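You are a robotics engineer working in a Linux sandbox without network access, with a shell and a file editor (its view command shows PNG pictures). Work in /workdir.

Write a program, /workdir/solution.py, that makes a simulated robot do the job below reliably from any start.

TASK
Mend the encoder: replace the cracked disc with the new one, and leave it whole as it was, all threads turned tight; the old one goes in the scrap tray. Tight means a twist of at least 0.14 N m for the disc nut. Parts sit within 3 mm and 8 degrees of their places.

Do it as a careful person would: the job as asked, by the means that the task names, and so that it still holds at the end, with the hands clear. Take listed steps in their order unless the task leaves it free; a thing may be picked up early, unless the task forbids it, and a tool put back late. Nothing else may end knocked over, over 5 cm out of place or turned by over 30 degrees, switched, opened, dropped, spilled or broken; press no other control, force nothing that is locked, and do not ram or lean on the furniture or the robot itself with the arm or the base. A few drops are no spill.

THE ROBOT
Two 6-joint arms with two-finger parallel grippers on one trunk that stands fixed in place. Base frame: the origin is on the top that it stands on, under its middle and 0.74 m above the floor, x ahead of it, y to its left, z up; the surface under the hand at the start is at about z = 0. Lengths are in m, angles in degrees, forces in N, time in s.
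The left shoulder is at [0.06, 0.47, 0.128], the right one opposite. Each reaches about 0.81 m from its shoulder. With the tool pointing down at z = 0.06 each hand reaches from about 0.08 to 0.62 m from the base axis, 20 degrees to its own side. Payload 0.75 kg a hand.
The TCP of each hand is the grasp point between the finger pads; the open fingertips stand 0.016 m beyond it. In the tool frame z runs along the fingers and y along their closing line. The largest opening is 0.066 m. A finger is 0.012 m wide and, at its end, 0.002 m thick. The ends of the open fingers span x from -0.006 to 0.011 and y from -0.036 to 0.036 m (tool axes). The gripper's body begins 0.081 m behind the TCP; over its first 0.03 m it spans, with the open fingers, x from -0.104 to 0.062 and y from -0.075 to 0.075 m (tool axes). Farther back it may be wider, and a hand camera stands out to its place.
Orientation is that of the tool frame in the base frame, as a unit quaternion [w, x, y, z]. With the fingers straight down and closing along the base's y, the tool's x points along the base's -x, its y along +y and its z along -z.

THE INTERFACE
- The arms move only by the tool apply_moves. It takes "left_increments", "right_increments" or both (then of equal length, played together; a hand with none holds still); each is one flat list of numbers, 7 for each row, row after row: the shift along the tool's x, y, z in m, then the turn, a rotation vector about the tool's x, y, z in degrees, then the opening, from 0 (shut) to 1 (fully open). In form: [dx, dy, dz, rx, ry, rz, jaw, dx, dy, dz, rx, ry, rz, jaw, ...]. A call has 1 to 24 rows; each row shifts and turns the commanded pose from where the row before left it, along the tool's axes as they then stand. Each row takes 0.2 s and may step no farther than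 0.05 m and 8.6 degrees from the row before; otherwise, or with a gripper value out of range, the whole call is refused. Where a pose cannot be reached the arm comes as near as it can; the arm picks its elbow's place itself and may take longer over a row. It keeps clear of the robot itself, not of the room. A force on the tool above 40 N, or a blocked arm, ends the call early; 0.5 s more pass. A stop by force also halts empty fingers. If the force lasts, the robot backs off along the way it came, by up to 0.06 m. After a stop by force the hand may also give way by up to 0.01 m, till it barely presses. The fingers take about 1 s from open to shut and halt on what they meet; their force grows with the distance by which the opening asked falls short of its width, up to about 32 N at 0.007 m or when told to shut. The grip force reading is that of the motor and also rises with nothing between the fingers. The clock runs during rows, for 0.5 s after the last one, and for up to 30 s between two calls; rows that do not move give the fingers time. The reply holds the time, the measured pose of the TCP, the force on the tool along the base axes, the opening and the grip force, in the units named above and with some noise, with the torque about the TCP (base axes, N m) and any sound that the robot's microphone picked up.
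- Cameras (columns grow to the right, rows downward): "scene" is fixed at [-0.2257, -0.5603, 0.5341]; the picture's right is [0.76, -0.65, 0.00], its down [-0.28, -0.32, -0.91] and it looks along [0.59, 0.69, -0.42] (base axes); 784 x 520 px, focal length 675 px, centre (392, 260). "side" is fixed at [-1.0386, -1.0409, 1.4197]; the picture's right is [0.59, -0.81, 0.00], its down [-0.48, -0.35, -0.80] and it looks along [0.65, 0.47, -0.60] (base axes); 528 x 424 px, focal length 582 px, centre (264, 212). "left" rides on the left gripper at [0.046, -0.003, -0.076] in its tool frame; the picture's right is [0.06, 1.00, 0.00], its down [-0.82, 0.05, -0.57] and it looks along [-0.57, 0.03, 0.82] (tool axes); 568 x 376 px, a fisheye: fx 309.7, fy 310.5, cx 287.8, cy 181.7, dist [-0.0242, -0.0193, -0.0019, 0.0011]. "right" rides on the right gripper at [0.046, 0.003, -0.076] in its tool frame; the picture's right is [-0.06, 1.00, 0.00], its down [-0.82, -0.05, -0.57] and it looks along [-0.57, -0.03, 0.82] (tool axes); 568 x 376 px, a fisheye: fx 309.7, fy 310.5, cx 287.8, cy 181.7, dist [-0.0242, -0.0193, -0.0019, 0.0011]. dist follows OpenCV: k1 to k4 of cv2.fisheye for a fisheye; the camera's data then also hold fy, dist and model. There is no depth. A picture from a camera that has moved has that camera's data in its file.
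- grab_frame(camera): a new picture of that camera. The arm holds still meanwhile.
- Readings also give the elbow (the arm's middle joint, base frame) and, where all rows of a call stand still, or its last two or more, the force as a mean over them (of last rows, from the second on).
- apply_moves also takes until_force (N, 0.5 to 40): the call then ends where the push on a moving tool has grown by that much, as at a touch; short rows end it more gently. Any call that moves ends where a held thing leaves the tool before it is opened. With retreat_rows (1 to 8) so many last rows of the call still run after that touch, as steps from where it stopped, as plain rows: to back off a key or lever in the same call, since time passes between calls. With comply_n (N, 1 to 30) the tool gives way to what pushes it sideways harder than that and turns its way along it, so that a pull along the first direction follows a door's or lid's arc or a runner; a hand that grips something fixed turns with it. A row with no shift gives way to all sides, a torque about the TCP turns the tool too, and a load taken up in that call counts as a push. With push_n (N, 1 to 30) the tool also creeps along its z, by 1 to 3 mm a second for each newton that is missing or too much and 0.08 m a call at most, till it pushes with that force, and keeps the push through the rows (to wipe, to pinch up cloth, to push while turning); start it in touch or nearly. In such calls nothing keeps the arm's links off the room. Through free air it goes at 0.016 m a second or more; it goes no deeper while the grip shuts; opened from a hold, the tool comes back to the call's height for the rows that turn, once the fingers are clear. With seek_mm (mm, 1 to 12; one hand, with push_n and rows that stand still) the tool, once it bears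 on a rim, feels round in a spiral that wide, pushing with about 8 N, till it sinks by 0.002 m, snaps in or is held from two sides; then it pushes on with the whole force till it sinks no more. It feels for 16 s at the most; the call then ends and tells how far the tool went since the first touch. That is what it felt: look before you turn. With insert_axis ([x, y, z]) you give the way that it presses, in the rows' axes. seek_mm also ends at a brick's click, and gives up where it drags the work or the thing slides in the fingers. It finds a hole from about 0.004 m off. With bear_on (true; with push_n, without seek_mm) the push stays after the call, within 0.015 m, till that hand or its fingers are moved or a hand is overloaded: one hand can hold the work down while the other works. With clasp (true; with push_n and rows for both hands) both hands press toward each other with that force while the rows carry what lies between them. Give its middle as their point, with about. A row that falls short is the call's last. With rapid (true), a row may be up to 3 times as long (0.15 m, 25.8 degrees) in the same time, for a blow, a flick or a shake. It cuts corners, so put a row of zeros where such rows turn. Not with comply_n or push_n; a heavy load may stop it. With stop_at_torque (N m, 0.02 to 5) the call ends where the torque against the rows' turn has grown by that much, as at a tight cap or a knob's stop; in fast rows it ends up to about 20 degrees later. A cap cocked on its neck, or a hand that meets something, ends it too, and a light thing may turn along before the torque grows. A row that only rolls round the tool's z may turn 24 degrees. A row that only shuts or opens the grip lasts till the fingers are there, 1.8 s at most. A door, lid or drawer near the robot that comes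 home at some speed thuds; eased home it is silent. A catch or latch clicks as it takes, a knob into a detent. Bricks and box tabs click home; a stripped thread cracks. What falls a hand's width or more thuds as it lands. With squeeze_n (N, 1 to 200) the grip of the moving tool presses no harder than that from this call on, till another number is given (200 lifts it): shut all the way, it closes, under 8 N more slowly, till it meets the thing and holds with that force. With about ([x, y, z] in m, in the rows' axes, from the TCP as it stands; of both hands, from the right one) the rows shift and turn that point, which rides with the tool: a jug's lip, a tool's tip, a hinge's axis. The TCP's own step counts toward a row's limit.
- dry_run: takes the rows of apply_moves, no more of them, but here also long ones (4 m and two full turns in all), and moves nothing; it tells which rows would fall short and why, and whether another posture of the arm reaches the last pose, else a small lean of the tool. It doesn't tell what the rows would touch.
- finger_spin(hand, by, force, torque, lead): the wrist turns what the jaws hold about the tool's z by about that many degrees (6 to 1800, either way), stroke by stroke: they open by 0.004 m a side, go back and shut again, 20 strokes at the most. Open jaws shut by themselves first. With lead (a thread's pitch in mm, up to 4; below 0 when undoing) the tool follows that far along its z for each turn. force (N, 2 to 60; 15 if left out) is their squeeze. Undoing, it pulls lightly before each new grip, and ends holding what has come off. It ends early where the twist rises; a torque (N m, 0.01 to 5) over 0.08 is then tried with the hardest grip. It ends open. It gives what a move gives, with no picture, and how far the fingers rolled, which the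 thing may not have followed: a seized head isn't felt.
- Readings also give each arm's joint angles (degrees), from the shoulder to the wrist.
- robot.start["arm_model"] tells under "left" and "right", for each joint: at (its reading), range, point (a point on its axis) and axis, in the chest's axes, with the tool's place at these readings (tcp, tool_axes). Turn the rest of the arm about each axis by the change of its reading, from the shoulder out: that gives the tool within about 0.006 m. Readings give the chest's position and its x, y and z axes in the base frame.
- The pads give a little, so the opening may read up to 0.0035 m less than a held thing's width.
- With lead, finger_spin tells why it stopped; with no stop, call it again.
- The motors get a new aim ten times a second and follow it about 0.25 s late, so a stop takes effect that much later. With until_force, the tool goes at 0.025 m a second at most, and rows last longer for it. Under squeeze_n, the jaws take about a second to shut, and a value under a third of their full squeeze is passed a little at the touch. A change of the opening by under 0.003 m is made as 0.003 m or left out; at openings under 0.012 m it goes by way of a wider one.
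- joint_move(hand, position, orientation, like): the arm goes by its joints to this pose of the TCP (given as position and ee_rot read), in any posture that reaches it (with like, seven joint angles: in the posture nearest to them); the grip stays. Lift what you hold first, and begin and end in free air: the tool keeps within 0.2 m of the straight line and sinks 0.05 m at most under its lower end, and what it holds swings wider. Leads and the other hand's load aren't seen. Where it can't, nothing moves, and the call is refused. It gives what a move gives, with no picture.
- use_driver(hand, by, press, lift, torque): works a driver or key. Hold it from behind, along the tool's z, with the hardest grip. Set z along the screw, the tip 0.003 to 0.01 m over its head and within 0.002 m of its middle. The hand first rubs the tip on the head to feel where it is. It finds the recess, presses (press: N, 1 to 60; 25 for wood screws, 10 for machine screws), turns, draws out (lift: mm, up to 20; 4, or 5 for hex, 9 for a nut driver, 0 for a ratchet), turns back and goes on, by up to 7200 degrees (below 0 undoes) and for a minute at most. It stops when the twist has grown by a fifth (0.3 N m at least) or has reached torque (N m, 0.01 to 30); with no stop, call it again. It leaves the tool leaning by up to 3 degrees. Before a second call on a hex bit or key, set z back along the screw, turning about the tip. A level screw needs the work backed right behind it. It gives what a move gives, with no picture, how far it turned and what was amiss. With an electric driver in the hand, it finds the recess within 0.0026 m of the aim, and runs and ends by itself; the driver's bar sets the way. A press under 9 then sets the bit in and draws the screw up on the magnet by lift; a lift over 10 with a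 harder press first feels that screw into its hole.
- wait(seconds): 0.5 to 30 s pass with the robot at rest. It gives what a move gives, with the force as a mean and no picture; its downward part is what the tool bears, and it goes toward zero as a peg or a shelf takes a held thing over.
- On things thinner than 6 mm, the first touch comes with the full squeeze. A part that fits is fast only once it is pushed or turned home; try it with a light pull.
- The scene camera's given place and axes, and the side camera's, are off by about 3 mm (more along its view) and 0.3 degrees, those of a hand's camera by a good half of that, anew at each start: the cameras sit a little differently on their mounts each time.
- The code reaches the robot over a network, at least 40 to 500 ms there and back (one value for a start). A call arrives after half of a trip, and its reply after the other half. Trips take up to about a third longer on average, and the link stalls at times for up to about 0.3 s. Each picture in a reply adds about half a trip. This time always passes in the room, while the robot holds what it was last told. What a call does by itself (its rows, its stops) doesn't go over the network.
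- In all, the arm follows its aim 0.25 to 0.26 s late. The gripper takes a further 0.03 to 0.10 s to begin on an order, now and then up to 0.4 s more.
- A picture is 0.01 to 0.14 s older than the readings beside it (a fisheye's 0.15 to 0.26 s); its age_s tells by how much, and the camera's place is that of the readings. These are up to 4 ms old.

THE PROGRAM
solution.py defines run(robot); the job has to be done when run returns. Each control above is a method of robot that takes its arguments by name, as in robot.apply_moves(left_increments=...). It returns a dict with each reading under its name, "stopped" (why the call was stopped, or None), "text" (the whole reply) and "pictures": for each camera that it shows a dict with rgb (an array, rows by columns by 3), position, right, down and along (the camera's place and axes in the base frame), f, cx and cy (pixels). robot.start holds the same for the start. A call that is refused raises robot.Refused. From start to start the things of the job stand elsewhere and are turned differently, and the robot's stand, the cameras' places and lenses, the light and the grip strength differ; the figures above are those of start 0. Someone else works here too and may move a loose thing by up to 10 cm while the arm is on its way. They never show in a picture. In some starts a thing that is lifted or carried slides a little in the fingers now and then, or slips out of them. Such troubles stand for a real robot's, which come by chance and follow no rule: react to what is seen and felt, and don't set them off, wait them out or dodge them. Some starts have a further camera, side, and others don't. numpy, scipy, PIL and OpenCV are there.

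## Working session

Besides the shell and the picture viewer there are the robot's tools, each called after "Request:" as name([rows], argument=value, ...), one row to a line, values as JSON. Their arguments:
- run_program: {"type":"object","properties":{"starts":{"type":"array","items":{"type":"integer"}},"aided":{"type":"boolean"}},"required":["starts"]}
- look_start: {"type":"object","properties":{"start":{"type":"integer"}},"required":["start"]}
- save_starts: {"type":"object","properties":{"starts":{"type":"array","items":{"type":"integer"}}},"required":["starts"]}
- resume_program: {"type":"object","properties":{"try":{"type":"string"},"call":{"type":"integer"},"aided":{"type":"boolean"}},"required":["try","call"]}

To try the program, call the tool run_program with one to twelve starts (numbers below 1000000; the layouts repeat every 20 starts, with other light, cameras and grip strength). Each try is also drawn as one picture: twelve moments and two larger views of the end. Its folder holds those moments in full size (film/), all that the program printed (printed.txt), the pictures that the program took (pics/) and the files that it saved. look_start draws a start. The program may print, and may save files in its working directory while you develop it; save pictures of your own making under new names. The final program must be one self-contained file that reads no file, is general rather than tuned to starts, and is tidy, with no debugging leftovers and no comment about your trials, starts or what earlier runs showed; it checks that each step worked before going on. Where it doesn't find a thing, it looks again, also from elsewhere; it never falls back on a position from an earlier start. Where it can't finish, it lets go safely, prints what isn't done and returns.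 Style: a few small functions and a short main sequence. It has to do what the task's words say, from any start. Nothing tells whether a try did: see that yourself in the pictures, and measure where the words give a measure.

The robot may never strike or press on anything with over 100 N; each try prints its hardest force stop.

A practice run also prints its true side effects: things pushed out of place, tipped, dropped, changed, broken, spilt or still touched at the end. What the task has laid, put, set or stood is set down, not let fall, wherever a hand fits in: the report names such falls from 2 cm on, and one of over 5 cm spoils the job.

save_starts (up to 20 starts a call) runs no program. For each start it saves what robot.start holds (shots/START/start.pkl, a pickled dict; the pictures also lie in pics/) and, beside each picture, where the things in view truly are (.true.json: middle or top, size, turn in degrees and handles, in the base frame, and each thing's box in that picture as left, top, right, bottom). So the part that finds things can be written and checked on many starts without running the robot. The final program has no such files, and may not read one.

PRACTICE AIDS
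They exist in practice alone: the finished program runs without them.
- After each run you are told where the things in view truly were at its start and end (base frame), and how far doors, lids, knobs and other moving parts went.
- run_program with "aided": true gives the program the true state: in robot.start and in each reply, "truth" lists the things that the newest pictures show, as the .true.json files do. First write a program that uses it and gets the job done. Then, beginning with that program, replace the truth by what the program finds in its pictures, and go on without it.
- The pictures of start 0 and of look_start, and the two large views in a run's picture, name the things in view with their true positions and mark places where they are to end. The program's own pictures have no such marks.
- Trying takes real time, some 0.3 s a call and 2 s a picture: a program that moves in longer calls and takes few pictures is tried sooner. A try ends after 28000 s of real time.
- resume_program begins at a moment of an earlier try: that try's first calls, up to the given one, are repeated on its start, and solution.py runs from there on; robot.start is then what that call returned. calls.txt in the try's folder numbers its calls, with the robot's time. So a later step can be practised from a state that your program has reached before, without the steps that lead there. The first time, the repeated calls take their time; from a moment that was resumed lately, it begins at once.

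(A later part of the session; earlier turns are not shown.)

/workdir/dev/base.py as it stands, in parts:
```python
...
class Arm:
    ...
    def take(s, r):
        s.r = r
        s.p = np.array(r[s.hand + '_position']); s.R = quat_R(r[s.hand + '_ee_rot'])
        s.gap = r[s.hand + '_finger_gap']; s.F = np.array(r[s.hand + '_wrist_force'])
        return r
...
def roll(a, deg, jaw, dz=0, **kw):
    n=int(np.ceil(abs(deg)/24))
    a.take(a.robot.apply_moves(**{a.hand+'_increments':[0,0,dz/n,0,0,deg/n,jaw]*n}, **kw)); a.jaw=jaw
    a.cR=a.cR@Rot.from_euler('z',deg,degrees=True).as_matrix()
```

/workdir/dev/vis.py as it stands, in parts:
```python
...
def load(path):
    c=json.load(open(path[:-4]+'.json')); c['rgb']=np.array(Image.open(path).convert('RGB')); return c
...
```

View /tmp/a.png

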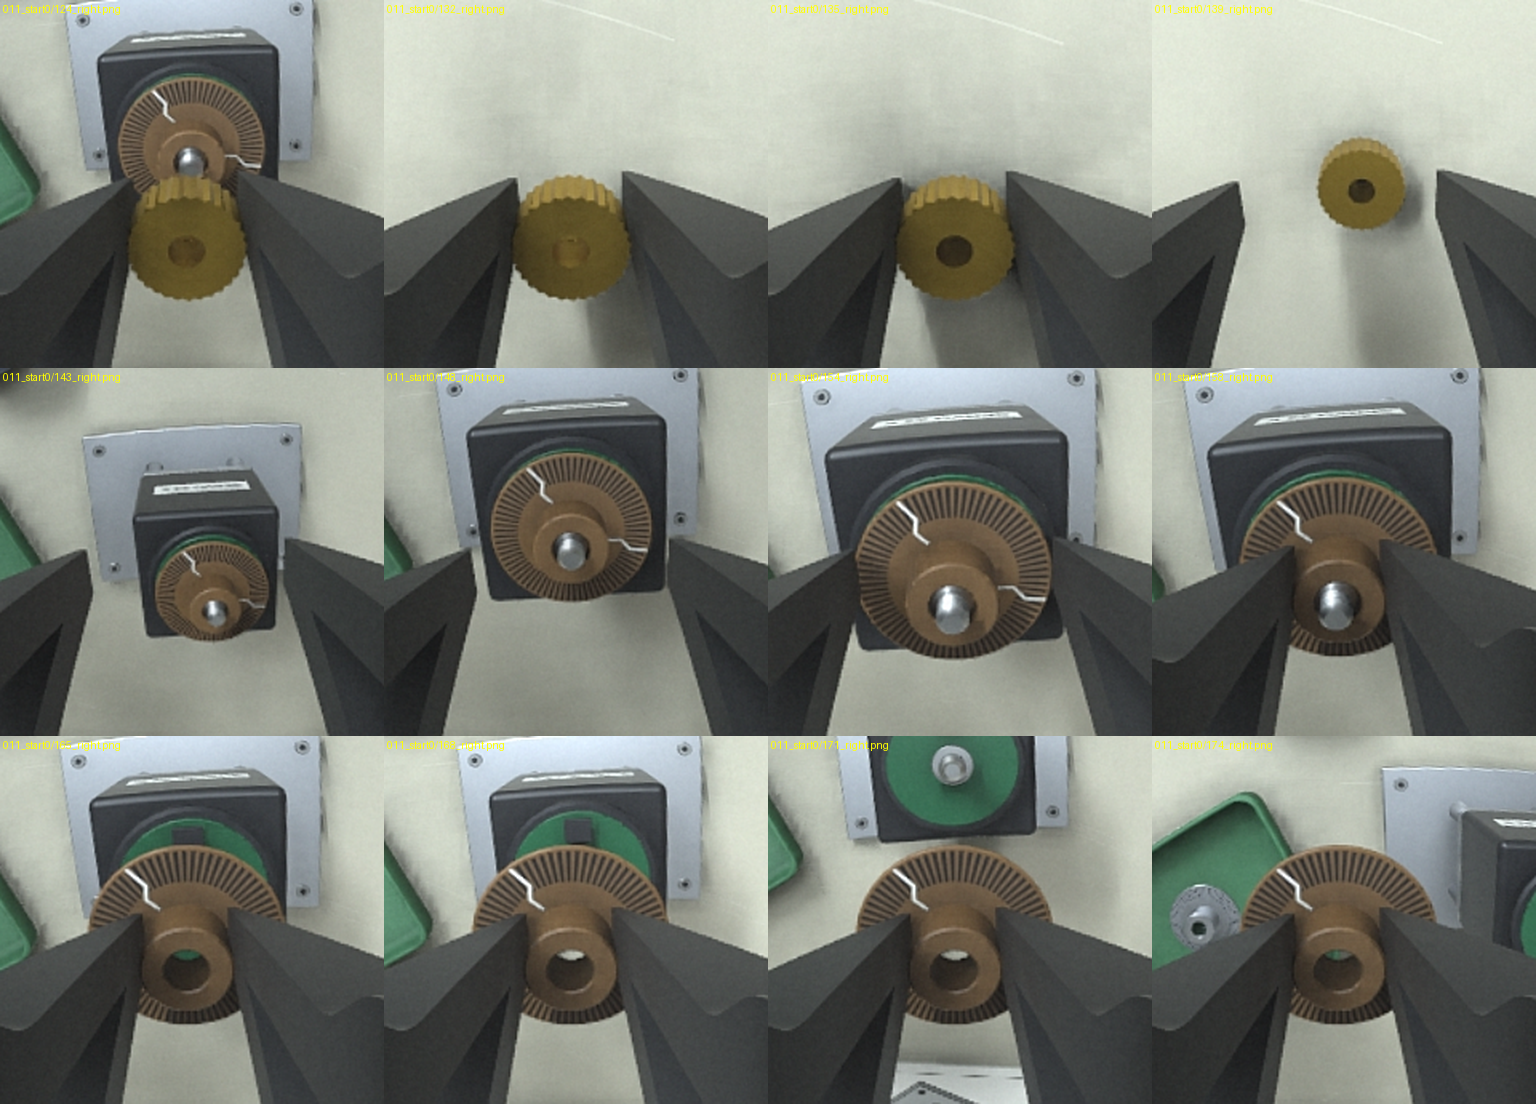

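```bash
cd /workdir/dev
python3 - <<'EOF'
from vis import *
import pickle
np.set_printoptions(suppress=True,precision=2,linewidth=220)
def feat(px): 
    l=np.log(px.astype(float)+4); return np.array([l.mean(), l[2]-(l[0]+l[1])/2, l[0]-l[1]])
for s in range(20):
    d=pickle.load(open(f'../shots/{s}/start.pkl','rb'))
    for h in ('right','left'):
        c=d['pictures'][h]; im=c['rgb']; T={t['name']:t for t in json.load(open(f'../shots/{s}/pics/000_{h}.true.json'))['things']}
        tab=np.median(im[5:100,120:450].reshape(-1,3),0); ft=feat(tab); o=f'{s:2d}{h[0]} tab{tab.astype(int)}'
        ok=False
        for n,fx in (('encoder cover',.5),('scrap tray',.5),('spares tray',.3),('new disc',.3)):
            if n in T and 'box' in T[n]:
                l,t,r,b=T[n]['box']
                if t<2 or b>130: continue
                u=int(l+(r-l)*fx); v=int((t+b)/2+(b-t)*(.15 if 'cover' in n else 0))
                o+=f' {n[:6]}{feat(np.median(im[v-1:v+2,u-1:u+2].reshape(-1,3),0))-ft}'; ok=True
        if ok: print(o)
c=load('../runs/011_start0/pics/124_right.png'); im=c['rgb']; ft=feat(im[60,400])
for n,(u,v) in dict(nut=(290,175),nutside=(290,118),copper=(305,72),plate=(228,40),motor=(240,50),finger=(200,170),leaf=(290,260)).items(): print(n,im[v,u],feat(im[v,u])-ft)
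c=load('../runs/007_start0/pics/090_right.png'); im=c['rgb']; ft=feat(im[200,280])
for n,(u,v) in dict(nut=(270,165),nut2=(305,140),cover=(345,250)).items(): print(n,im[v,u],feat(im[v,u])-ft)
EOF
```

```text
 0r tab[140 147 155] encode[-0.32  0.58 -0.36] scrap [-0.37 -0.39  0.65] spares[-0.34 -0.08 -0.34] new di[ 0.09 -0.01 -0.01]
 0l tab[155 139 126] encode[-0.31  0.72 -0.44] spares[-0.42  0.07 -0.44] new di[-0.38  0.17 -0.1 ]
 1l tab[140 130 125] encode[-0.35  0.68 -0.43] new di[-0.36  0.09 -0.1 ]
 2r tab[169 158 136] scrap [-0.44 -0.24  0.58]
 4r tab[174 165 146] new di[-0.14  0.13 -0.02]
 4l tab[169 140 150] encode[-0.36  0.6  -0.53] scrap [-0.27 -0.33  0.42] spares[-0.44 -0.05 -0.56] new di[-0.64  0.04 -0.23]
 5r tab[151 137 119] scrap [-0.3  -0.26  0.56]
 6r tab[215 202 169] encode[nan nan nan] scrap [nan nan nan]
 7r tab[155 149 133] encode[-0.51  0.66 -0.34] scrap [-0.55 -0.25  0.63]
 7l tab[162 145 138] encode[-0.33  0.64 -0.42]
 8r tab[131 130 117] new di[-0.16  0.14 -0.04]
 8l tab[149 143 123] new di[-0.66  0.15 -0.05]
 9r tab[139 132 124] new di[-0.16  0.06 -0.04]
 9l tab[138 121 116] encode[-0.33  0.65 -0.44]
10r tab[167 153 131] encode[nan nan nan] scrap [nan nan nan]
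10l tab[197 183 161] encode[-0.77  0.66 -0.35]
13r tab[136 133 122] encode[-0.45  0.66 -0.33]
15r tab[150 141 124] encode[-0.36  0.61 -0.33] scrap [-0.42 -0.33  0.65] spares[-0.37 -0.01 -0.36] new di[-0.1   0.07 -0.02]
15l tab[169 149 134] new di[-0.37  0.08 -0.07]
17r tab[142 141 126] spares[-0.56  0.04 -0.43] new di[-0.24  0.13 -0.03]
17l tab[172 167 147] spares[-0.95  0.12 -0.04] new di[-0.93  0.11 -0.03]
19r tab[196 192 179] encode[-0.52  0.67 -0.35] scrap [-0.6  -0.28  0.63]
19l tab[174 163 145] encode[-0.41  0.73 -0.43]
nut [96 82 39] [-1.07 -0.71  0.18]
nutside [127 108  59] [-0.76 -0.6   0.18]
copper [118  97  75] [-0.75 -0.28  0.22]
plate [179 190 201] [-0.08  0.14 -0.03]
motor [57 61 64] [-1.17  0.13 -0.04]
finger [45 47 46] [-1.43  0.06 -0.01]
leaf [90 93 94] [-0.77  0.08 -0.  ]
nut [242 210  94] [-0.16 -0.8   0.15]
nut2 [241 208  93] [-0.17 -0.8   0.16]
cover [152 179 227] [-0.08  0.36 -0.15]
numpy/_core/fromnumeric.py:3860: RuntimeWarning: Mean of empty slice.
  return _methods._mean(a, axis=axis, dtype=dtype,
numpy/_core/_methods.py:136: RuntimeWarning: invalid value encountered in divide
  ret = um.true_divide(
```

```bash
cd /workdir/dev; cat > p1_geom.py <<'EOF'
"""Replaces the cracked disc of a servo encoder.

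The arms are soft and read their pose some degrees wrong, so each precise step is measured with the
hand camera against a model of the servo. Lengths are in m and angles in degrees. A pose is a 4 x 4
matrix, and the origin of a part is the middle of its underside.
"""
import cv2
import numpy as np
from scipy.ndimage import map_coordinates
from scipy.spatial.transform import Rotation


class Trouble(Exception):
    """A step can't be done."""


# ---------------------------------------------------------------- geometry

def pose(place=(0, 0, 0), turn=(0, 0, 0)):
    """The pose at a place, turned by a rotation vector."""
    out = np.eye(4)
    out[:3, :3] = Rotation.from_rotvec(turn, degrees=True).as_matrix()
    out[:3, 3] = place
    return out


def moved(frame, points):
    return np.asarray(points, float) @ frame[:3, :3].T + frame[:3, 3]


def turn_of(matrix):
    return Rotation.from_matrix(matrix[:3, :3]).as_rotvec(degrees=True)


def tilt_of(frame):
    """The angle between a frame's z and straight up."""
    return np.degrees(np.arccos(np.clip(frame[2, 2], -1, 1)))


def ring(radius, z, count=48):
    angles = np.linspace(0, 2 * np.pi, count, endpoint=False)
    return np.c_[radius * np.cos(angles), radius * np.sin(angles), np.full(count, z)]


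def drum(radius, low, high, bevel=0.0):
    return np.vstack([ring(radius, low), ring(radius, high - bevel), ring(radius - bevel, high)])


def block(half_x, half_y, low, high, corner=0.0, bevel=0.0):
    round_ = drum(corner + 1e-6, low, high, bevel)
    return round_ + np.sign(round_ + [1e-9, 1e-9, 0]) * [half_x - corner, half_y - corner, 0]

EOF
cat > p2_view.py <<'EOF'

# ---------------------------------------------------------------- pictures

def log_colours(rgb):
    """Brightness, blue against yellow, and red against green."""
    r, g, b = np.log(cv2.GaussianBlur(rgb.astype(np.float32), (0, 0), 0.7) + 4).transpose(2, 0, 1)
    return np.dstack([(r + g + b) / 3, b - (r + g) / 2, r - g])


def bench_colour(pictures):
    """The commonest bright tint at the top of some pictures, where they show the bench."""
    pixels = np.vstack([log_colours(p['rgb'])[:100, 60:-60].reshape(-1, 3) for p in pictures])
    pixels = pixels[pixels[:, 0] > np.percentile(pixels[:, 0], 35)]
    colour = np.median(pixels, axis=0)
    for width in (0.08, 0.04, 0.04):
        colour = np.median(pixels[np.hypot(*(pixels - colour)[:, 1:].T) < width], axis=0)
    return colour


def camera_pose(picture):
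    out = pose(picture['position'])
    out[:3, :3] = Rotation.from_matrix(np.c_[picture['right'], picture['down'], picture['along']]).as_matrix()
    return out


class View:
    """A hand camera's picture, with its colours taken relative to the bench's."""

    def __init__(self, picture, bench, frame):
        self.colours = log_colours(picture['rgb']) - bench.astype(np.float32)
        self.focal = np.array([picture['f'], picture['fy']])
        self.centre = np.array([picture['cx'], picture['cy']]) - 0.5
        self.dist = np.r_[np.asarray(picture['dist'])[::-1], 1.0]
        self.frame = frame
        self.blind = (cv2.dilate((picture['rgb'].max(axis=2) < 6).astype(np.uint8), np.ones((7, 7))))

    def pixels(self, points):
        x = (points - self.frame[:3, 3]) @ self.frame[:3, :3]
        off = np.hypot(x[..., 0], x[..., 1]) + 1e-12
        angle = np.minimum(np.arctan2(off, x[..., 2]), 1.4)
        return x[..., :2] * (angle * np.polyval(self.dist, angle ** 2) / off)[..., None] * self.focal + self.centre

    def on_level(self, pixel, z):
        """Where a pixel's ray meets the level z."""
        flat = (np.asarray(pixel) - self.centre) / self.focal
        angle = off = np.linalg.norm(flat) + 1e-12
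        for _ in range(10):
            angle = off / np.polyval(self.dist, angle ** 2)
        ray = self.frame[:3, :3] @ np.r_[flat * np.sin(angle) / off, np.cos(angle)]
        return self.frame[:3, 3] + ray * (z - self.frame[2, 3]) / min(ray[2], -1e-3)

    def sample(self, image, pixels):
        return map_coordinates(image, [pixels[..., 1], pixels[..., 0]], order=1, mode='nearest')

    def shows(self, pixels, blind=None):
        height, width = self.blind.shape
        u, v = np.round(pixels[..., 0]).astype(int), np.round(pixels[..., 1]).astype(int)
        inside = (u > 2) & (u < width - 3) & (v > 2) & (v < height - 3)
        blind = self.blind if blind is None else blind
        return inside & (blind[v.clip(0, height - 1), u.clip(0, width - 1)] == 0)

    def outline(self, body):
        """Points along the outline of a convex body, a few pixels apart."""
        rays = body - self.frame[:3, 3]
        ahead = rays.mean(axis=0) / np.linalg.norm(rays.mean(axis=0))
        side = np.cross(ahead, self.frame[:3, 1])
        flat = np.c_[rays @ side, rays @ np.cross(ahead, side)] / np.maximum(rays @ ahead, 1e-3)[:, None]
        corners = body[cv2.convexHull(flat.astype(np.float32), returnPoints=False)[:, 0]]
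        return self.trace(np.vstack([corners, corners[:1]]))

    def trace(self, line):
        run = np.r_[0, np.cumsum(np.linalg.norm(np.diff(self.pixels(line), axis=0), axis=1))]
        steps = np.linspace(0, run[-1], max(12, int(run[-1] / 3)), endpoint=False)
        return np.stack([np.interp(steps, run, line[:, k]) for k in range(3)], axis=1)

    def masked(self, bodies, margin=3):
        """The blind mask with what these convex bodies hide added to it."""
        mask = self.blind.copy()
        for body in bodies:
            polygon = [np.round(self.pixels(self.outline(body))).astype(np.int32)]
            cv2.fillPoly(mask, polygon, 1)
            cv2.polylines(mask, polygon, True, 1, 2 * margin)
        return mask


class Edge:
    """The outline of a convex body, or an open line, with a colour that is higher inside.

    The colour is given by weights on the three of log_colours; without one, any change counts.
    """

    def __init__(self, body, colour=None, step=0.05, behind=(), noise=2.0, closed=True):
        self.body, self.colour, self.step = np.asarray(body, float), colour, step
        self.behind, self.noise, self.closed = behind, noise, closed

    def visible(self, view, frame):
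        """The points that are in sight, their pixels and their inward normals."""
        body = moved(frame, self.body)
        points = view.outline(body) if self.closed else view.trace(body)
        pixels = view.pixels(points)
        along = np.gradient(pixels, axis=0)
        normals = along[:, ::-1] * [-1, 1] / (np.linalg.norm(along, axis=1, keepdims=True) + 1e-9)
        normals *= np.sign(np.sum(normals * (pixels.mean(axis=0) - pixels)))
        keep = view.shows(pixels, view.masked([moved(frame, b) for b in self.behind]))
        return points[keep], pixels[keep], normals[keep]

    def rise(self, view, pixels, normals, reach):
        """How much the colour rises across the pixels, in steps."""
        change = np.stack([view.sample(view.colours[..., k], pixels + reach * normals)
                           - view.sample(view.colours[..., k], pixels - reach * normals) for k in range(3)], axis=-1)
        if self.colour is None:
            return np.linalg.norm(change * [1, 2, 2], axis=-1) / self.step
        return change @ np.asarray(self.colour, float) / self.step

    def match(self, view, frame, span):
        """The points in sight, where the picture has them, along which normals, and whether it has."""
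        points, pixels, normals = self.visible(view, frame)
        offsets = np.arange(-span - 0.5, span + 0.6, 0.5)
        rise = self.rise(view, pixels[:, None] + offsets[:, None] * normals[:, None], normals[:, None], 1.0)
        peaks = (rise[:, 1:-1] >= rise[:, :-2]) & (rise[:, 1:-1] > rise[:, 2:])
        merit = np.where(peaks, rise[:, 1:-1], 0) * np.exp(-0.5 * (offsets[1:-1] / span) ** 2)
        best, rows = merit.argmax(axis=1) + 1, np.arange(len(points))
        before, peak, after = rise[rows, best - 1], rise[rows, best], rise[rows, best + 1]
        shift = offsets[best] + 0.25 * np.clip((before - after) / (before - 2 * peak + after - 1e-9), -1, 1)
        return points, pixels + shift[:, None] * normals, normals, peaks[rows, best - 1] & (peak > 1)


class Spots:
    """Small dark spots."""

    def __init__(self, points, behind, noise=0.35):
        self.points, self.behind, self.noise = np.asarray(points, float), behind, noise

    def match(self, view, frame, span):
        points = moved(frame, self.points)
        points = points[view.shows(view.pixels(points), view.masked([moved(frame, b) for b in self.behind], 6))]
        light = view.colours[..., 0]
        dark = cv2.GaussianBlur(light, (0, 0), 2.4) - cv2.GaussianBlur(light, (0, 0), 1.2)
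        steps = np.arange(-span - 1, span + 1.1, 0.25)
        grid = np.stack(np.meshgrid(steps, steps), axis=-1).reshape(-1, 2)
        around = view.pixels(points)[:, None] + grid
        depth = view.sample(dark, around)
        weights = np.maximum(depth - 0.7 * depth.max(axis=1, keepdims=True), 0) + 1e-12
        found = np.sum(around * weights[..., None], axis=1) / weights.sum(axis=1, keepdims=True)
        seen = (depth.max(axis=1) > 0.02) & (np.abs(grid[depth.argmax(axis=1)]).max(axis=1) < span + 0.8)
        return (np.repeat(points, 2, axis=0), np.repeat(found, 2, axis=0),
                np.tile(np.eye(2), (len(points), 1)), np.repeat(seen, 2))


def about(pivot, change):
    """A small motion: a shift, and a turn about the pivot."""
    return pose(pivot + change[:3], change[3:]) @ pose(-pivot)


def fit(view, marks, frame, spread, spans=(6, 3, 2), pivot=(0, 0, 0)):
    """Moves a model from its expected pose onto the picture.

    spread says by how much each of the six coordinates may be off. Gives the pose and, for each
    mark, the share of its visible points that agree with the picture.
    """
    pivot, spread, change = moved(frame, pivot), np.asarray(spread, float), np.zeros(6)
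    for span in spans:
        found = [mark.match(view, about(pivot, change * spread) @ frame, span) for mark in marks]
        points, targets, normals, seen = (np.concatenate(column) for column in zip(*found))
        points = moved(np.linalg.inv(about(pivot, change * spread)), points)
        noise = np.concatenate([np.full(len(f[0]), mark.noise) for mark, f in zip(marks, found)])

        def misses(c):
            return np.sum((view.pixels(moved(about(pivot, c * spread), points)) - targets) * normals, axis=1)

        for _ in range(4):
            miss = misses(change)
            slopes = np.stack([(misses(change + 1e-3 * unit) - miss) / 1e-3 for unit in np.eye(6)], axis=1)
            weights = seen / noise ** 2 / (1 + (miss / (0.4 * span)) ** 2)
            change -= np.linalg.solve(slopes.T * weights @ slopes + np.eye(6), slopes.T @ (weights * miss) + change)
    agree = np.split(seen & (np.abs(misses(change)) < 1.2), np.cumsum([len(f[0]) for f in found])[:-1])
    return about(pivot, change * spread) @ frame, [a.mean() if len(a) else 0.0 for a in agree]


def search(view, marks, frame, motions, reach=2.0):
    """The pose, out of the expected one moved by each motion, whose edges suit the picture best."""
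    score = np.zeros(len(motions))
    for mark in marks:
        points, pixels, normals = mark.visible(view, frame)
        if len(points) > 5:
            keep = slice(None, None, 1 + len(points) // 40)
            pixels = view.pixels(np.einsum('mij,nj->mni', motions[:, :3, :3], points[keep]) + motions[:, None, :3, 3])
            score += np.mean(np.clip(mark.rise(view, pixels, normals[keep], reach), 0, 3) * view.shows(pixels), axis=1)
    return motions[score.argmax()] @ frame, score.max()

EOF
cat > tipcal.py <<'EOF'
exec(open('p1_geom.py').read()+open('p2_view.py').read())
import pickle
from PIL import Image
np.set_printoptions(suppress=True,precision=2,linewidth=220)
V=[]
for s in range(20):
    d=pickle.load(open(f'../shots/{s}/start.pkl','rb'))
    for h in ('right','left'):
        c=d['pictures'][h]; m=d['arm_model'][h]; T=pose(d[h+'_position']); T[:3,:3]=Rotation.from_matrix(np.array(m['tool_axes']).T).as_matrix()
        V.append((s,h,c,View(c,bench_colour([c]),np.linalg.inv(T)@camera_pose(c)),d[h+'_finger_gap']))
print('mount mean',[np.mean([v.frame[:3,3] for s,hh,c,v,g in V if hh==h],0)*1000 for h in ('right','left')],[np.std([v.frame[:3,3] for s,hh,c,v,g in V if hh==h],0)*1000 for h in ('right','left')])
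def marks(P,g):
    xa,xb,xd,xo,yo,t=P
    L=np.array([[xo,yo,0.004],[xa,t,0.016],[xa,0,0.016],[xb,0,0.016],[xd,0,0.004]])+[0,g/2,0]
    return [Edge(L*[1,sg,1],(-1,0,0),0.15,closed=False,noise=1.0) for sg in (1,-1)]
P=np.array([.0085,-.0025,-.004,.011,.009,.001])
G=np.array([pose((x,y,0)) for x in np.arange(-6,6.1,.5)*1e-3 for y in np.arange(-6,6.1,.5)*1e-3])
from scipy.optimize import least_squares
for it in range(4):
    Fs=[];obs=[]
    for s,h,c,v,g in V:
        M=marks(P,g); F,_=search(v,M,np.eye(4),G); F,q=fit(v,M,F,[.003]*3+[0]*3,(3,2,2)); Fs.append((F[:3,3],q))
        if min(q)>0.6:
            for sg,m in zip((1,-1),M):
                pts,tg,nr,seen=m.match(v,F,2); obs.append((v,F,g,sg,tg[seen]))
    good=np.array([f for f,q in Fs if min(q)>0.6]); print(len(good),'mean',good.mean(0)*1000,'std',good.std(0)*1000)
    def res(P):
        o=[]
        for v,F,g,sg,tg in obs:
            L=v.pixels(moved(F,marks(P,g)[0].body*[1,sg,1])-good.mean(0)*[1,0,0]*0)
            a,b=L[:-1],L[1:]; t=np.clip(np.einsum('nkd,kd->nk',tg[:,None]-a,b-a)/np.sum((b-a)**2,1),0,1)
            o.append(np.linalg.norm(tg[:,None]-(a+t[...,None]*(b-a)),axis=2).min(1))
        return np.concatenate(o)
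    r=least_squares(res,P,loss='cauchy',f_scale=0.5,x_scale=1e-3); P=r.x.copy(); P[:4]+=good.mean(0)[0]; print(P*1000,np.median(r.fun))
for (s,h,c,v,g),(f,q) in list(zip(V,Fs))[:12]: print(s,h,f*1000,np.array(q),(v.frame[:3,3]-f)*1000)
ims=[]
for (s,h,c,v,g),(f,q) in list(zip(V,Fs))[:12:2]:
    im=cv2.resize((255*(c['rgb']/255.)**0.6).astype(np.uint8),None,fx=4,fy=4,interpolation=cv2.INTER_CUBIC)
    for m in marks(P,g): cv2.polylines(im,[np.round(((v.pixels(v.trace(m.body+f))+.5)*4-.5)*16).astype(np.int32)],False,(255,0,0),1,cv2.LINE_AA,4)
    ims.append(np.hstack([im[360:700,4*140:4*205],im[360:700,4*370:4*435]]))
Image.fromarray(np.vstack([np.hstack(ims[:3]),np.hstack(ims[3:])])).save('/tmp/a.png')
EOF
time python3 tipcal.py
```

```text
mount mean [array([ 46.49,   2.77, -75.56]), array([ 46.54,  -2.77, -76.21])] [array([0.25, 0.18, 0.18]), array([0.63, 0.69, 0.15])]
35 mean [-0.34  0.11  0.14] std [1.11 1.03 1.58]
[ 8.25 -1.62 -3.65  9.75 10.72  1.83] 0.23084862528304184
38 mean [-0.07  0.13  0.25] std [1.1  1.03 1.71]
[ 8.18 -1.54 -3.61  9.45 11.62  1.99] 0.16159791391815814
38 mean [-0.05  0.13  0.32] std [1.11 1.03 1.69]
[ 8.16 -1.51 -3.61  9.41 11.63  2.03] 0.15469015268303862
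37 mean [-0.05  0.1   0.26] std [1.12 1.02 1.64]
[ 8.14 -1.52 -3.61  9.39 11.63  2.03] 0.15505947913973753
0 right [ 1.75 -0.05 -0.29] [1. 1.] [ 44.46   2.87 -75.08]
0 left [ 0.06  0.08 -0.28] [1. 1.] [ 47.38  -2.75 -76.28]
1 right [-0.09  1.17  1.18] [0.72 1.  ] [ 46.37   1.9  -76.76]
1 left [ 1.31  0.84 -3.94] [1. 1.] [ 46.49  -3.37 -72.28]
2 right [-1.46 -0.16  1.26] [1. 1.] [ 48.07   2.93 -76.86]
2 left [ 0.46 -0.37  0.31] [0.69 1.  ] [ 45.8   -2.99 -76.4 ]
3 right [-1.32 -0.59  5.89] [0.94 1.  ] [ 47.99   3.28 -81.34]
3 left [-0.25 -0.99 -0.29] [1.   0.78] [ 46.49  -2.3  -76.22]
4 right [-1.28  0.76 -0.15] [1. 1.] [ 47.47   2.08 -75.17]
4 left [ 1.1   0.58 -0.97] [1. 1.] [ 45.15  -2.48 -75.24]
5 right [-0.48  0.65  0.27] [1. 1.] [ 47.44   1.87 -75.61]
5 left [ 0.03 -0.4  -0.34] [1. 1.] [ 45.97  -3.08 -75.77]
real	0m7.224s
user	0m8.141s
sys	0m0.471s
```

View /tmp/a.png

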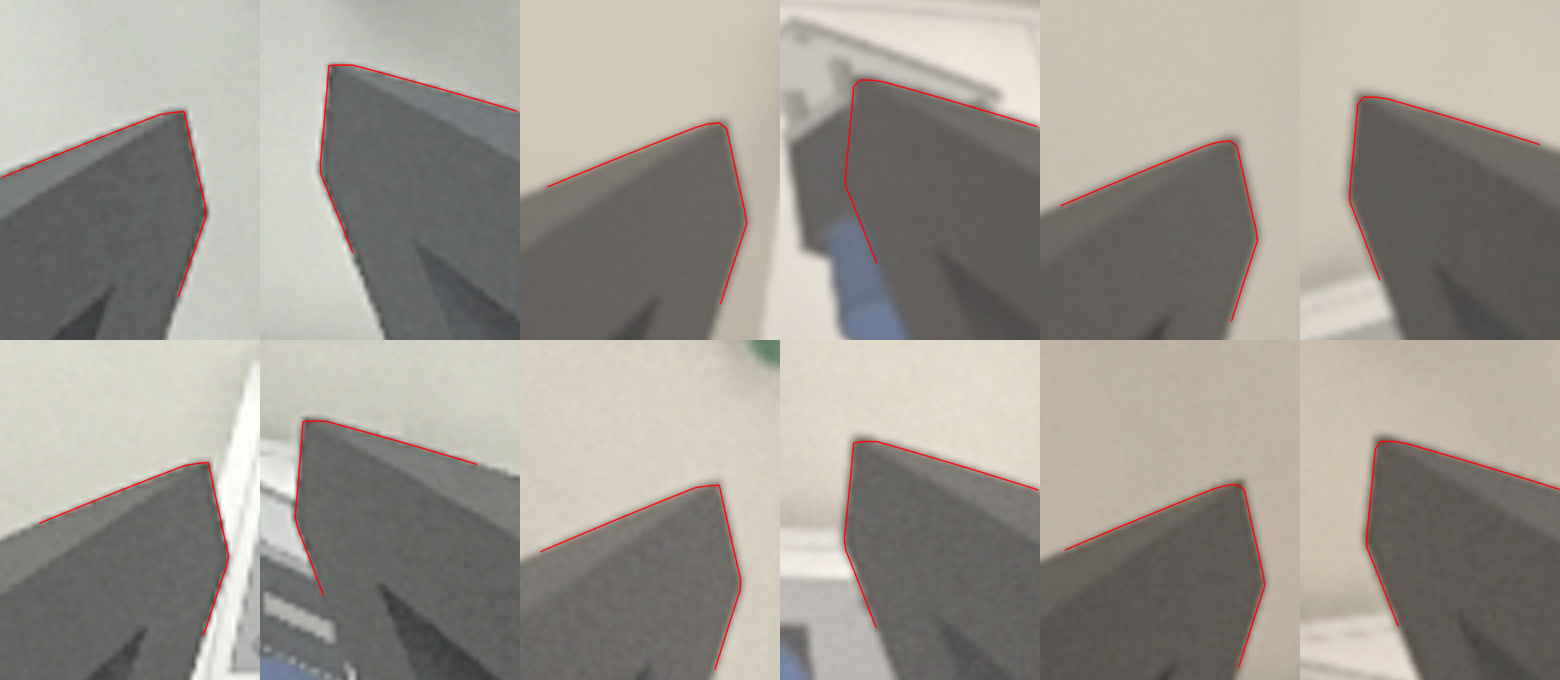

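```bash
cd /workdir/dev; python3 - <<'EOF'
s=open('p2_view.py').read()
a=s.index('def log_colours'); b=s.index('def camera_pose')
s=s[:a]+'''def colours_of(rgb):
    """Brightness, blue against yellow, and red against green."""
    r, g, b = np.moveaxis(rgb, -1, 0)
    return np.stack([(r + g + b) / 3, b - (r + g) / 2, r - g], axis=-1)


def bench_colour(pictures):
    """The commonest bright colour at the top of some pictures, where they show the bench."""
    pixels = np.vstack([cv2.blur(p['rgb'].astype(np.float32), (3, 3))[:100, 60:-60].reshape(-1, 3) for p in pictures])
    pixels = pixels[pixels.sum(axis=1) > np.percentile(pixels.sum(axis=1), 35)]
    colour = np.median(pixels, axis=0)
    for width in (0.08, 0.04, 0.04):
        light, blue, red = colours_of(pixels / colour).T
        colour = np.median(pixels[np.hypot(blue, red) < width * light], axis=0)
    return colour


'''+s[b:]
s=s.replace("self.colours = log_colours(picture['rgb']) - bench.astype(np.float32)","self.colours = colours_of(cv2.GaussianBlur(picture['rgb'].astype(np.float32), (0, 0), 0.7) / bench)")
s=s.replace("three of log_colours","three of colours_of")
s=s.replace('''        """How much the colour rises across the pixels, in steps."""
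''','''        """How much the colour rises across the pixels, in steps of the brightness round them."""
''')
s=s.replace('''        if self.colour is None:
            return np.linalg.norm(change * [1, 2, 2], axis=-1) / self.step
        return change @ np.asarray(self.colour, float) / self.step
''','''        step = self.step * (0.1 + view.sample(view.colours[..., 0], pixels).mean(axis=-1, keepdims=True))
        if self.colour is None:
            return np.linalg.norm(change * [1, 2, 2], axis=-1) / step
        return change @ np.asarray(self.colour, float) / step
''')
s=s.replace("light = view.colours[..., 0]\n        dark","light = np.log(view.colours[..., 0] + 0.05)\n        dark")
open('p2_view.py','w').write(s)
EOF
python3 tipcal.py | sed -n 7,13p
cat > dbg.py <<'EOF'
from PIL import Image
import pickle
np.set_printoptions(suppress=True,precision=2,linewidth=220)
def overlay(rgb,v,items,sc=3,gamma=0.8):
    im=cv2.resize((255*(rgb/255.)**gamma).astype(np.uint8),None,fx=sc,fy=sc,interpolation=cv2.INTER_CUBIC)
    for marks,F in items:
        for m in marks:
            if isinstance(m,Spots): px=v.pixels(moved(F,m.points))
            else: px=m.visible(v,F)[1]
            for p in px: cv2.circle(im,tuple(np.round(((p+.5)*sc-.5)*16).astype(int).tolist()),14,(255,0,0),-1,cv2.LINE_AA,4)
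    cs,_=cv2.findContours(cv2.resize(v.blind,None,fx=sc,fy=sc,interpolation=cv2.INTER_NEAREST),cv2.RETR_LIST,cv2.CHAIN_APPROX_NONE); cv2.drawContours(im,cs,-1,(0,255,255),1)
    return im
def sheet(ims,cols,out='/tmp/a.png'):
    h=max(i.shape[0] for i in ims); w=max(i.shape[1] for i in ims)
    W=np.zeros((h*((len(ims)+cols-1)//cols),w*cols,3),np.uint8)
    for k,i in enumerate(ims): W[(k//cols)*h:(k//cols)*h+i.shape[0],(k%cols)*w:(k%cols)*w+i.shape[1]]=i
    Image.fromarray(W).save(out)
EOF
cat > servocal.py <<'EOF'
exec(open('p1_geom.py').read()+open('p2_view.py').read()+open('dbg.py').read())
from scipy.optimize import least_squares
L=[]
for r,kind in (('005','cover'),('006','nut'),('011','disc')):
    for i,l in enumerate(pickle.load(open(f'../runs/{r}_start0/log.pkl','rb'))):
        if l['tag'] in('v','at cover','at hub'): L.append((kind,l))
bench=bench_colour([L[0][1]['cam']]); print(bench)
def finger(g,sg): return (np.array([[.0085,0,.016],[-.0018,0,.016],[.0085,.0025,.016],[-.011,0,-.035],[.0125,.03,-.02],[.018,.04,-.035],[-.012,.04,-.05],[.02,0,-.035]])+[0,g/2,0])*[1,sg,1])
names='sx sy sz px py ph mh mlow mcor mbev cr cbev nr dr dz'.split()
P0=np.array([36,51,7.3,45,60,6,28,40,3,2,27.4,1,10.9,21,114])*1e-3
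def model(P,kind):
    sx,sy,sz,px,py,ph,mh,mlow,mcor,mbev,cr,cbev,nr,dr,dz=P
    motor=block(mh,mh,mlow,.1,mcor,mbev); cover=drum(cr,.1,.146,cbev); nut=drum(nr,.127,.141); disc=ring(dr,dz)
    top={'cover':[cover],'nut':[disc,nut],'disc':[disc]}[kind]
    M=[Spots([(a*sx,b*sy,sz) for a in(1,-1) for b in (1,-1)],[motor]+top),Edge(block(px,py,0,ph),(0,1,0),.02,[motor]+top,3.0),Edge(motor,(-1,0,0),.1,top)]
    if kind=='cover': M.append(Edge(cover,(0,1,-1),.1))
    if kind=='nut': M.append(Edge(nut,(0,-1,0),.05))
    if kind!='cover': M.append(Edge(disc,(0,-1,1),.05,top[1:]))
    return M
S=pose((.275,-.07,0)); out=[]
G=np.array([about(np.array([.275,-.07,.14]),np.array([0,0,0,a,b,c])) for a in range(-7,8) for b in range(-7,8) for c in (-4,-2,0,2,4)])
for kind,l in L:
    c=l['cam']; T=pose(l['p']); T[:3,:3]=l['R']
    v=View(c,bench,camera_pose(c)); v.blind=v.masked([moved(T@pose((.0017,0,0)),finger(l['gap'],sg)) for sg in(1,-1)])
    # pre-apply known error
    v.frame=about(l['p'],np.array([-.0024,-.0038,.002,1.4,3.6,-1.4]))@v.frame
    M=model(P0,kind); F,q=fit(v,M,S,[.004]*3+[2]*3,(8,5,3,2),pivot=(0,0,.13)); out.append([kind,l,v,F]); 
P=P0.copy()
for it in range(3):
    H=np.zeros((len(P),len(P))); g=np.zeros(len(P))
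    for o in out:
        kind,l,v,F=o; M=model(P,kind); F,q=fit(v,M,F,[.004]*3+[2]*3,(2,2),pivot=(0,0,.13)); o[3]=F
        if it==2: print(kind,l['tag'],np.array(q),(moved(F,(0,0,.13))-[.275,-.07,.13])*1000,turn_of(F))
        found=[m.match(v,F,2) for m in M]
        def res(P,d):
            F2=about(F[:3,3],d)@F; r=[]
            for m,(pts,tg,nr,seen) in zip(model(P,kind),found):
                if isinstance(m,Spots):
                    px=v.pixels(moved(F2,m.points)); i=np.linalg.norm(tg[:,None]-px,axis=2).argmin(1); e=((px[i]-tg)*nr).sum(1)
                else:
                    Lp=v.pixels(v.outline(moved(F2,m.body))); a,b=Lp,np.roll(Lp,-1,0); t=np.clip(np.einsum('nkd,kd->nk',tg[:,None]-a,b-a)/np.sum((b-a)**2,1),0,1)
                    dd=a+t[...,None]*(b-a)-tg[:,None]; i=np.linalg.norm(dd,axis=2).argmin(1); e=(dd[np.arange(len(tg)),i]*nr).sum(1)
                r.append(e*seen/m.noise)
            return np.concatenate(r)
        z=np.zeros(6); r0=res(P,z); w=1/(1+(r0/0.4)**2)
        Jp=np.stack([(res(P+2e-4*u,z)-r0)/2e-4 for u in np.eye(len(P))],1); sc=np.array([2e-4]*3+[.1]*3)
        Jd=np.stack([(res(P,u*sc)-r0) for u in np.eye(6)],1)
        A=Jd.T*w@Jd; B=Jd.T*w@Jp; H+=Jp.T*w@Jp-B.T@np.linalg.solve(A,B); g+=Jp.T@(w*r0)-B.T@np.linalg.solve(A,Jd.T@(w*r0))
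    W=np.diag(1/(np.array([1,1,2,1,1,1,1,4,2,2,1,1,1,1,1])*1e-3)**2); P-=np.linalg.solve(H+W,g+W@(P-P0)); print(dict(zip(names,(P*1000).round(2).tolist())))
sheet([overlay(o[1]['cam']['rgb'],o[2],[(model(P,o[0]),o[3])],2)[:500,300:840] for o in [out[i] for i in (1,2,5,8,10,13)]],3)
EOF
time python3 servocal.py
```

```text
[ 8.15 -1.75 -3.82  9.27 12.03  1.95] 0.16067115590256584
36 mean [0.02 0.13 0.76] std [1.07 1.05 1.74]
[ 8.15 -1.68 -3.75  9.32 12.03  2.2 ] 0.1548920652205053
0 right [ 1.76 -0.06  0.01] [1. 1.] [ 44.46   2.88 -75.39]
0 left [ 0.09  0.09 -0.02] [1. 1.] [ 47.35  -2.76 -76.54]
1 right [-0.02  1.22  1.47] [0.7 1. ] [ 46.31   1.85 -77.05]
1 left [ 1.33  0.86 -3.57] [1. 1.] [ 46.47  -3.38 -72.65]  File "/workdir/dev/servocal.py", line 8
    def finger(g,sg): return (np.array([[.0085,0,.016],[-.0018,0,.016],[.0085,.0025,.016],[-.011,0,-.035],[.0125,.03,-.02],[.018,.04,-.035],[-.012,.04,-.05],[.02,0,-.035]])+[0,g/2,0])*[1,sg,1])
                                                                                                                                                                                                ^
SyntaxError: unmatched ')'

real	0m0.027s
user	0m0.026s
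sys	0m0.000s
```

View /tmp/a.png

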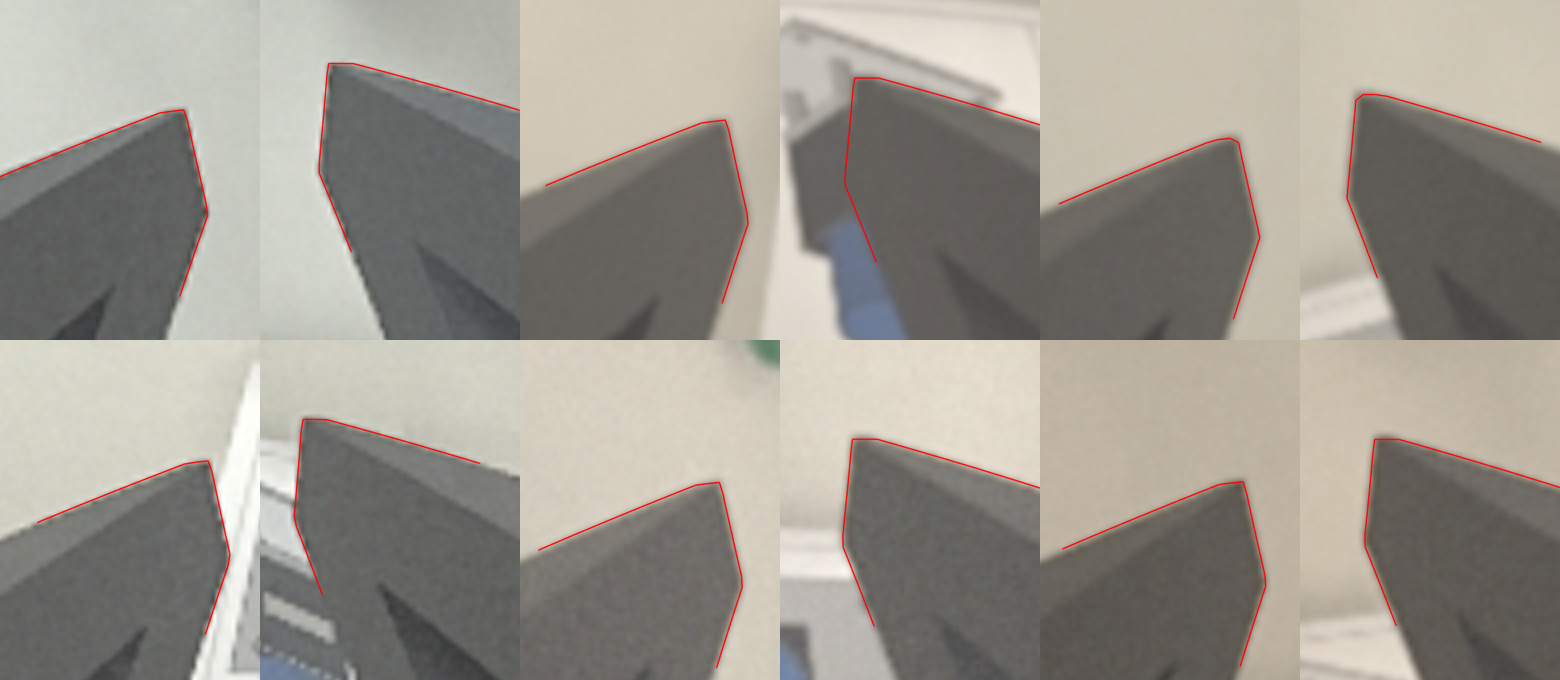

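```bash
cd /workdir/dev; sed -i 's/\*\[1,sg,1\])$/*[1,sg,1]/' servocal.py; time python3 servocal.py
```

```text
[192.33 197.56 183.67]
{'sx': 36.02, 'sy': 51.13, 'sz': 7.46, 'px': 44.6, 'py': 59.58, 'ph': 6.08, 'mh': 27.95, 'mlow': 40.15, 'mcor': 3.05, 'mbev': 2.3, 'cr': 27.4, 'cbev': 0.45, 'nr': 10.86, 'dr': 21.28, 'dz': 114.19}
{'sx': 36.07, 'sy': 51.21, 'sz': 7.4, 'px': 44.6, 'py': 59.59, 'ph': 6.12, 'mh': 27.99, 'mlow': 40.21, 'mcor': 3.05, 'mbev': 2.42, 'cr': 27.43, 'cbev': 0.29, 'nr': 10.84, 'dr': 21.36, 'dz': 114.13}
cover v [1.   1.   1.   0.98] [-0.83 -0.08 -0.28] [ 0.22  0.06 -1.37]
cover v [1.   1.   1.   0.98] [0.78 0.54 0.15] [ 0.57 -0.11 -0.32]
cover v [1.   1.   0.87 0.98] [ 1.35 -2.52 -0.47] [-0.24  0.24 -0.09]
cover v [1.   1.   0.98 0.92] [-1.68  1.51 -0.11] [ 0.04 -0.22 -0.9 ]
cover v [1.   0.98 1.   0.99] [-1.02 -0.59 -0.24] [-0.03  0.05 -0.14]
cover at cover [1.   0.96 1.   0.98] [-1.27 -0.37  0.33] [-0.    0.1   0.59]
nut v [1.   0.99 1.   0.66 1.  ] [0.92 0.47 0.36] [ 0.41 -0.14 -0.24]
nut v [1.   1.   0.99 0.67 1.  ] [-0.4  -0.46 -0.23] [-0.06  0.17 -0.21]
nut v [1.   1.   1.   0.63 0.99] [-0.37 -0.51  0.09] [-0.05  0.15  0.11]
nut v [1.   1.   1.   0.67 1.  ] [-0.32 -0.24 -0.01] [0.14 0.1  0.26]
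nut v [1.   0.54 0.46 0.18 0.17] [ 5.05  2.61 -9.94] [ 0.81 -1.53  0.73]
disc v [1.   1.   1.   0.99] [0.52 0.31 1.17] [ 0.35 -0.07 -0.02]
disc v [1. 1. 1. 1.] [-0.36  0.04  0.92] [0.09 0.16 0.15]
disc at hub [1.   0.99 1.   0.98] [-0.93  0.04  1.15] [0.12 0.2  0.59]
{'sx': 36.1, 'sy': 51.25, 'sz': 7.32, 'px': 44.62, 'py': 59.62, 'ph': 6.06, 'mh': 28.02, 'mlow': 40.26, 'mcor': 3.09, 'mbev': 2.5, 'cr': 27.45, 'cbev': 0.24, 'nr': 10.84, 'dr': 21.38, 'dz': 114.08}
real	0m5.354s
user	0m5.437s
sys	0m0.096s
```

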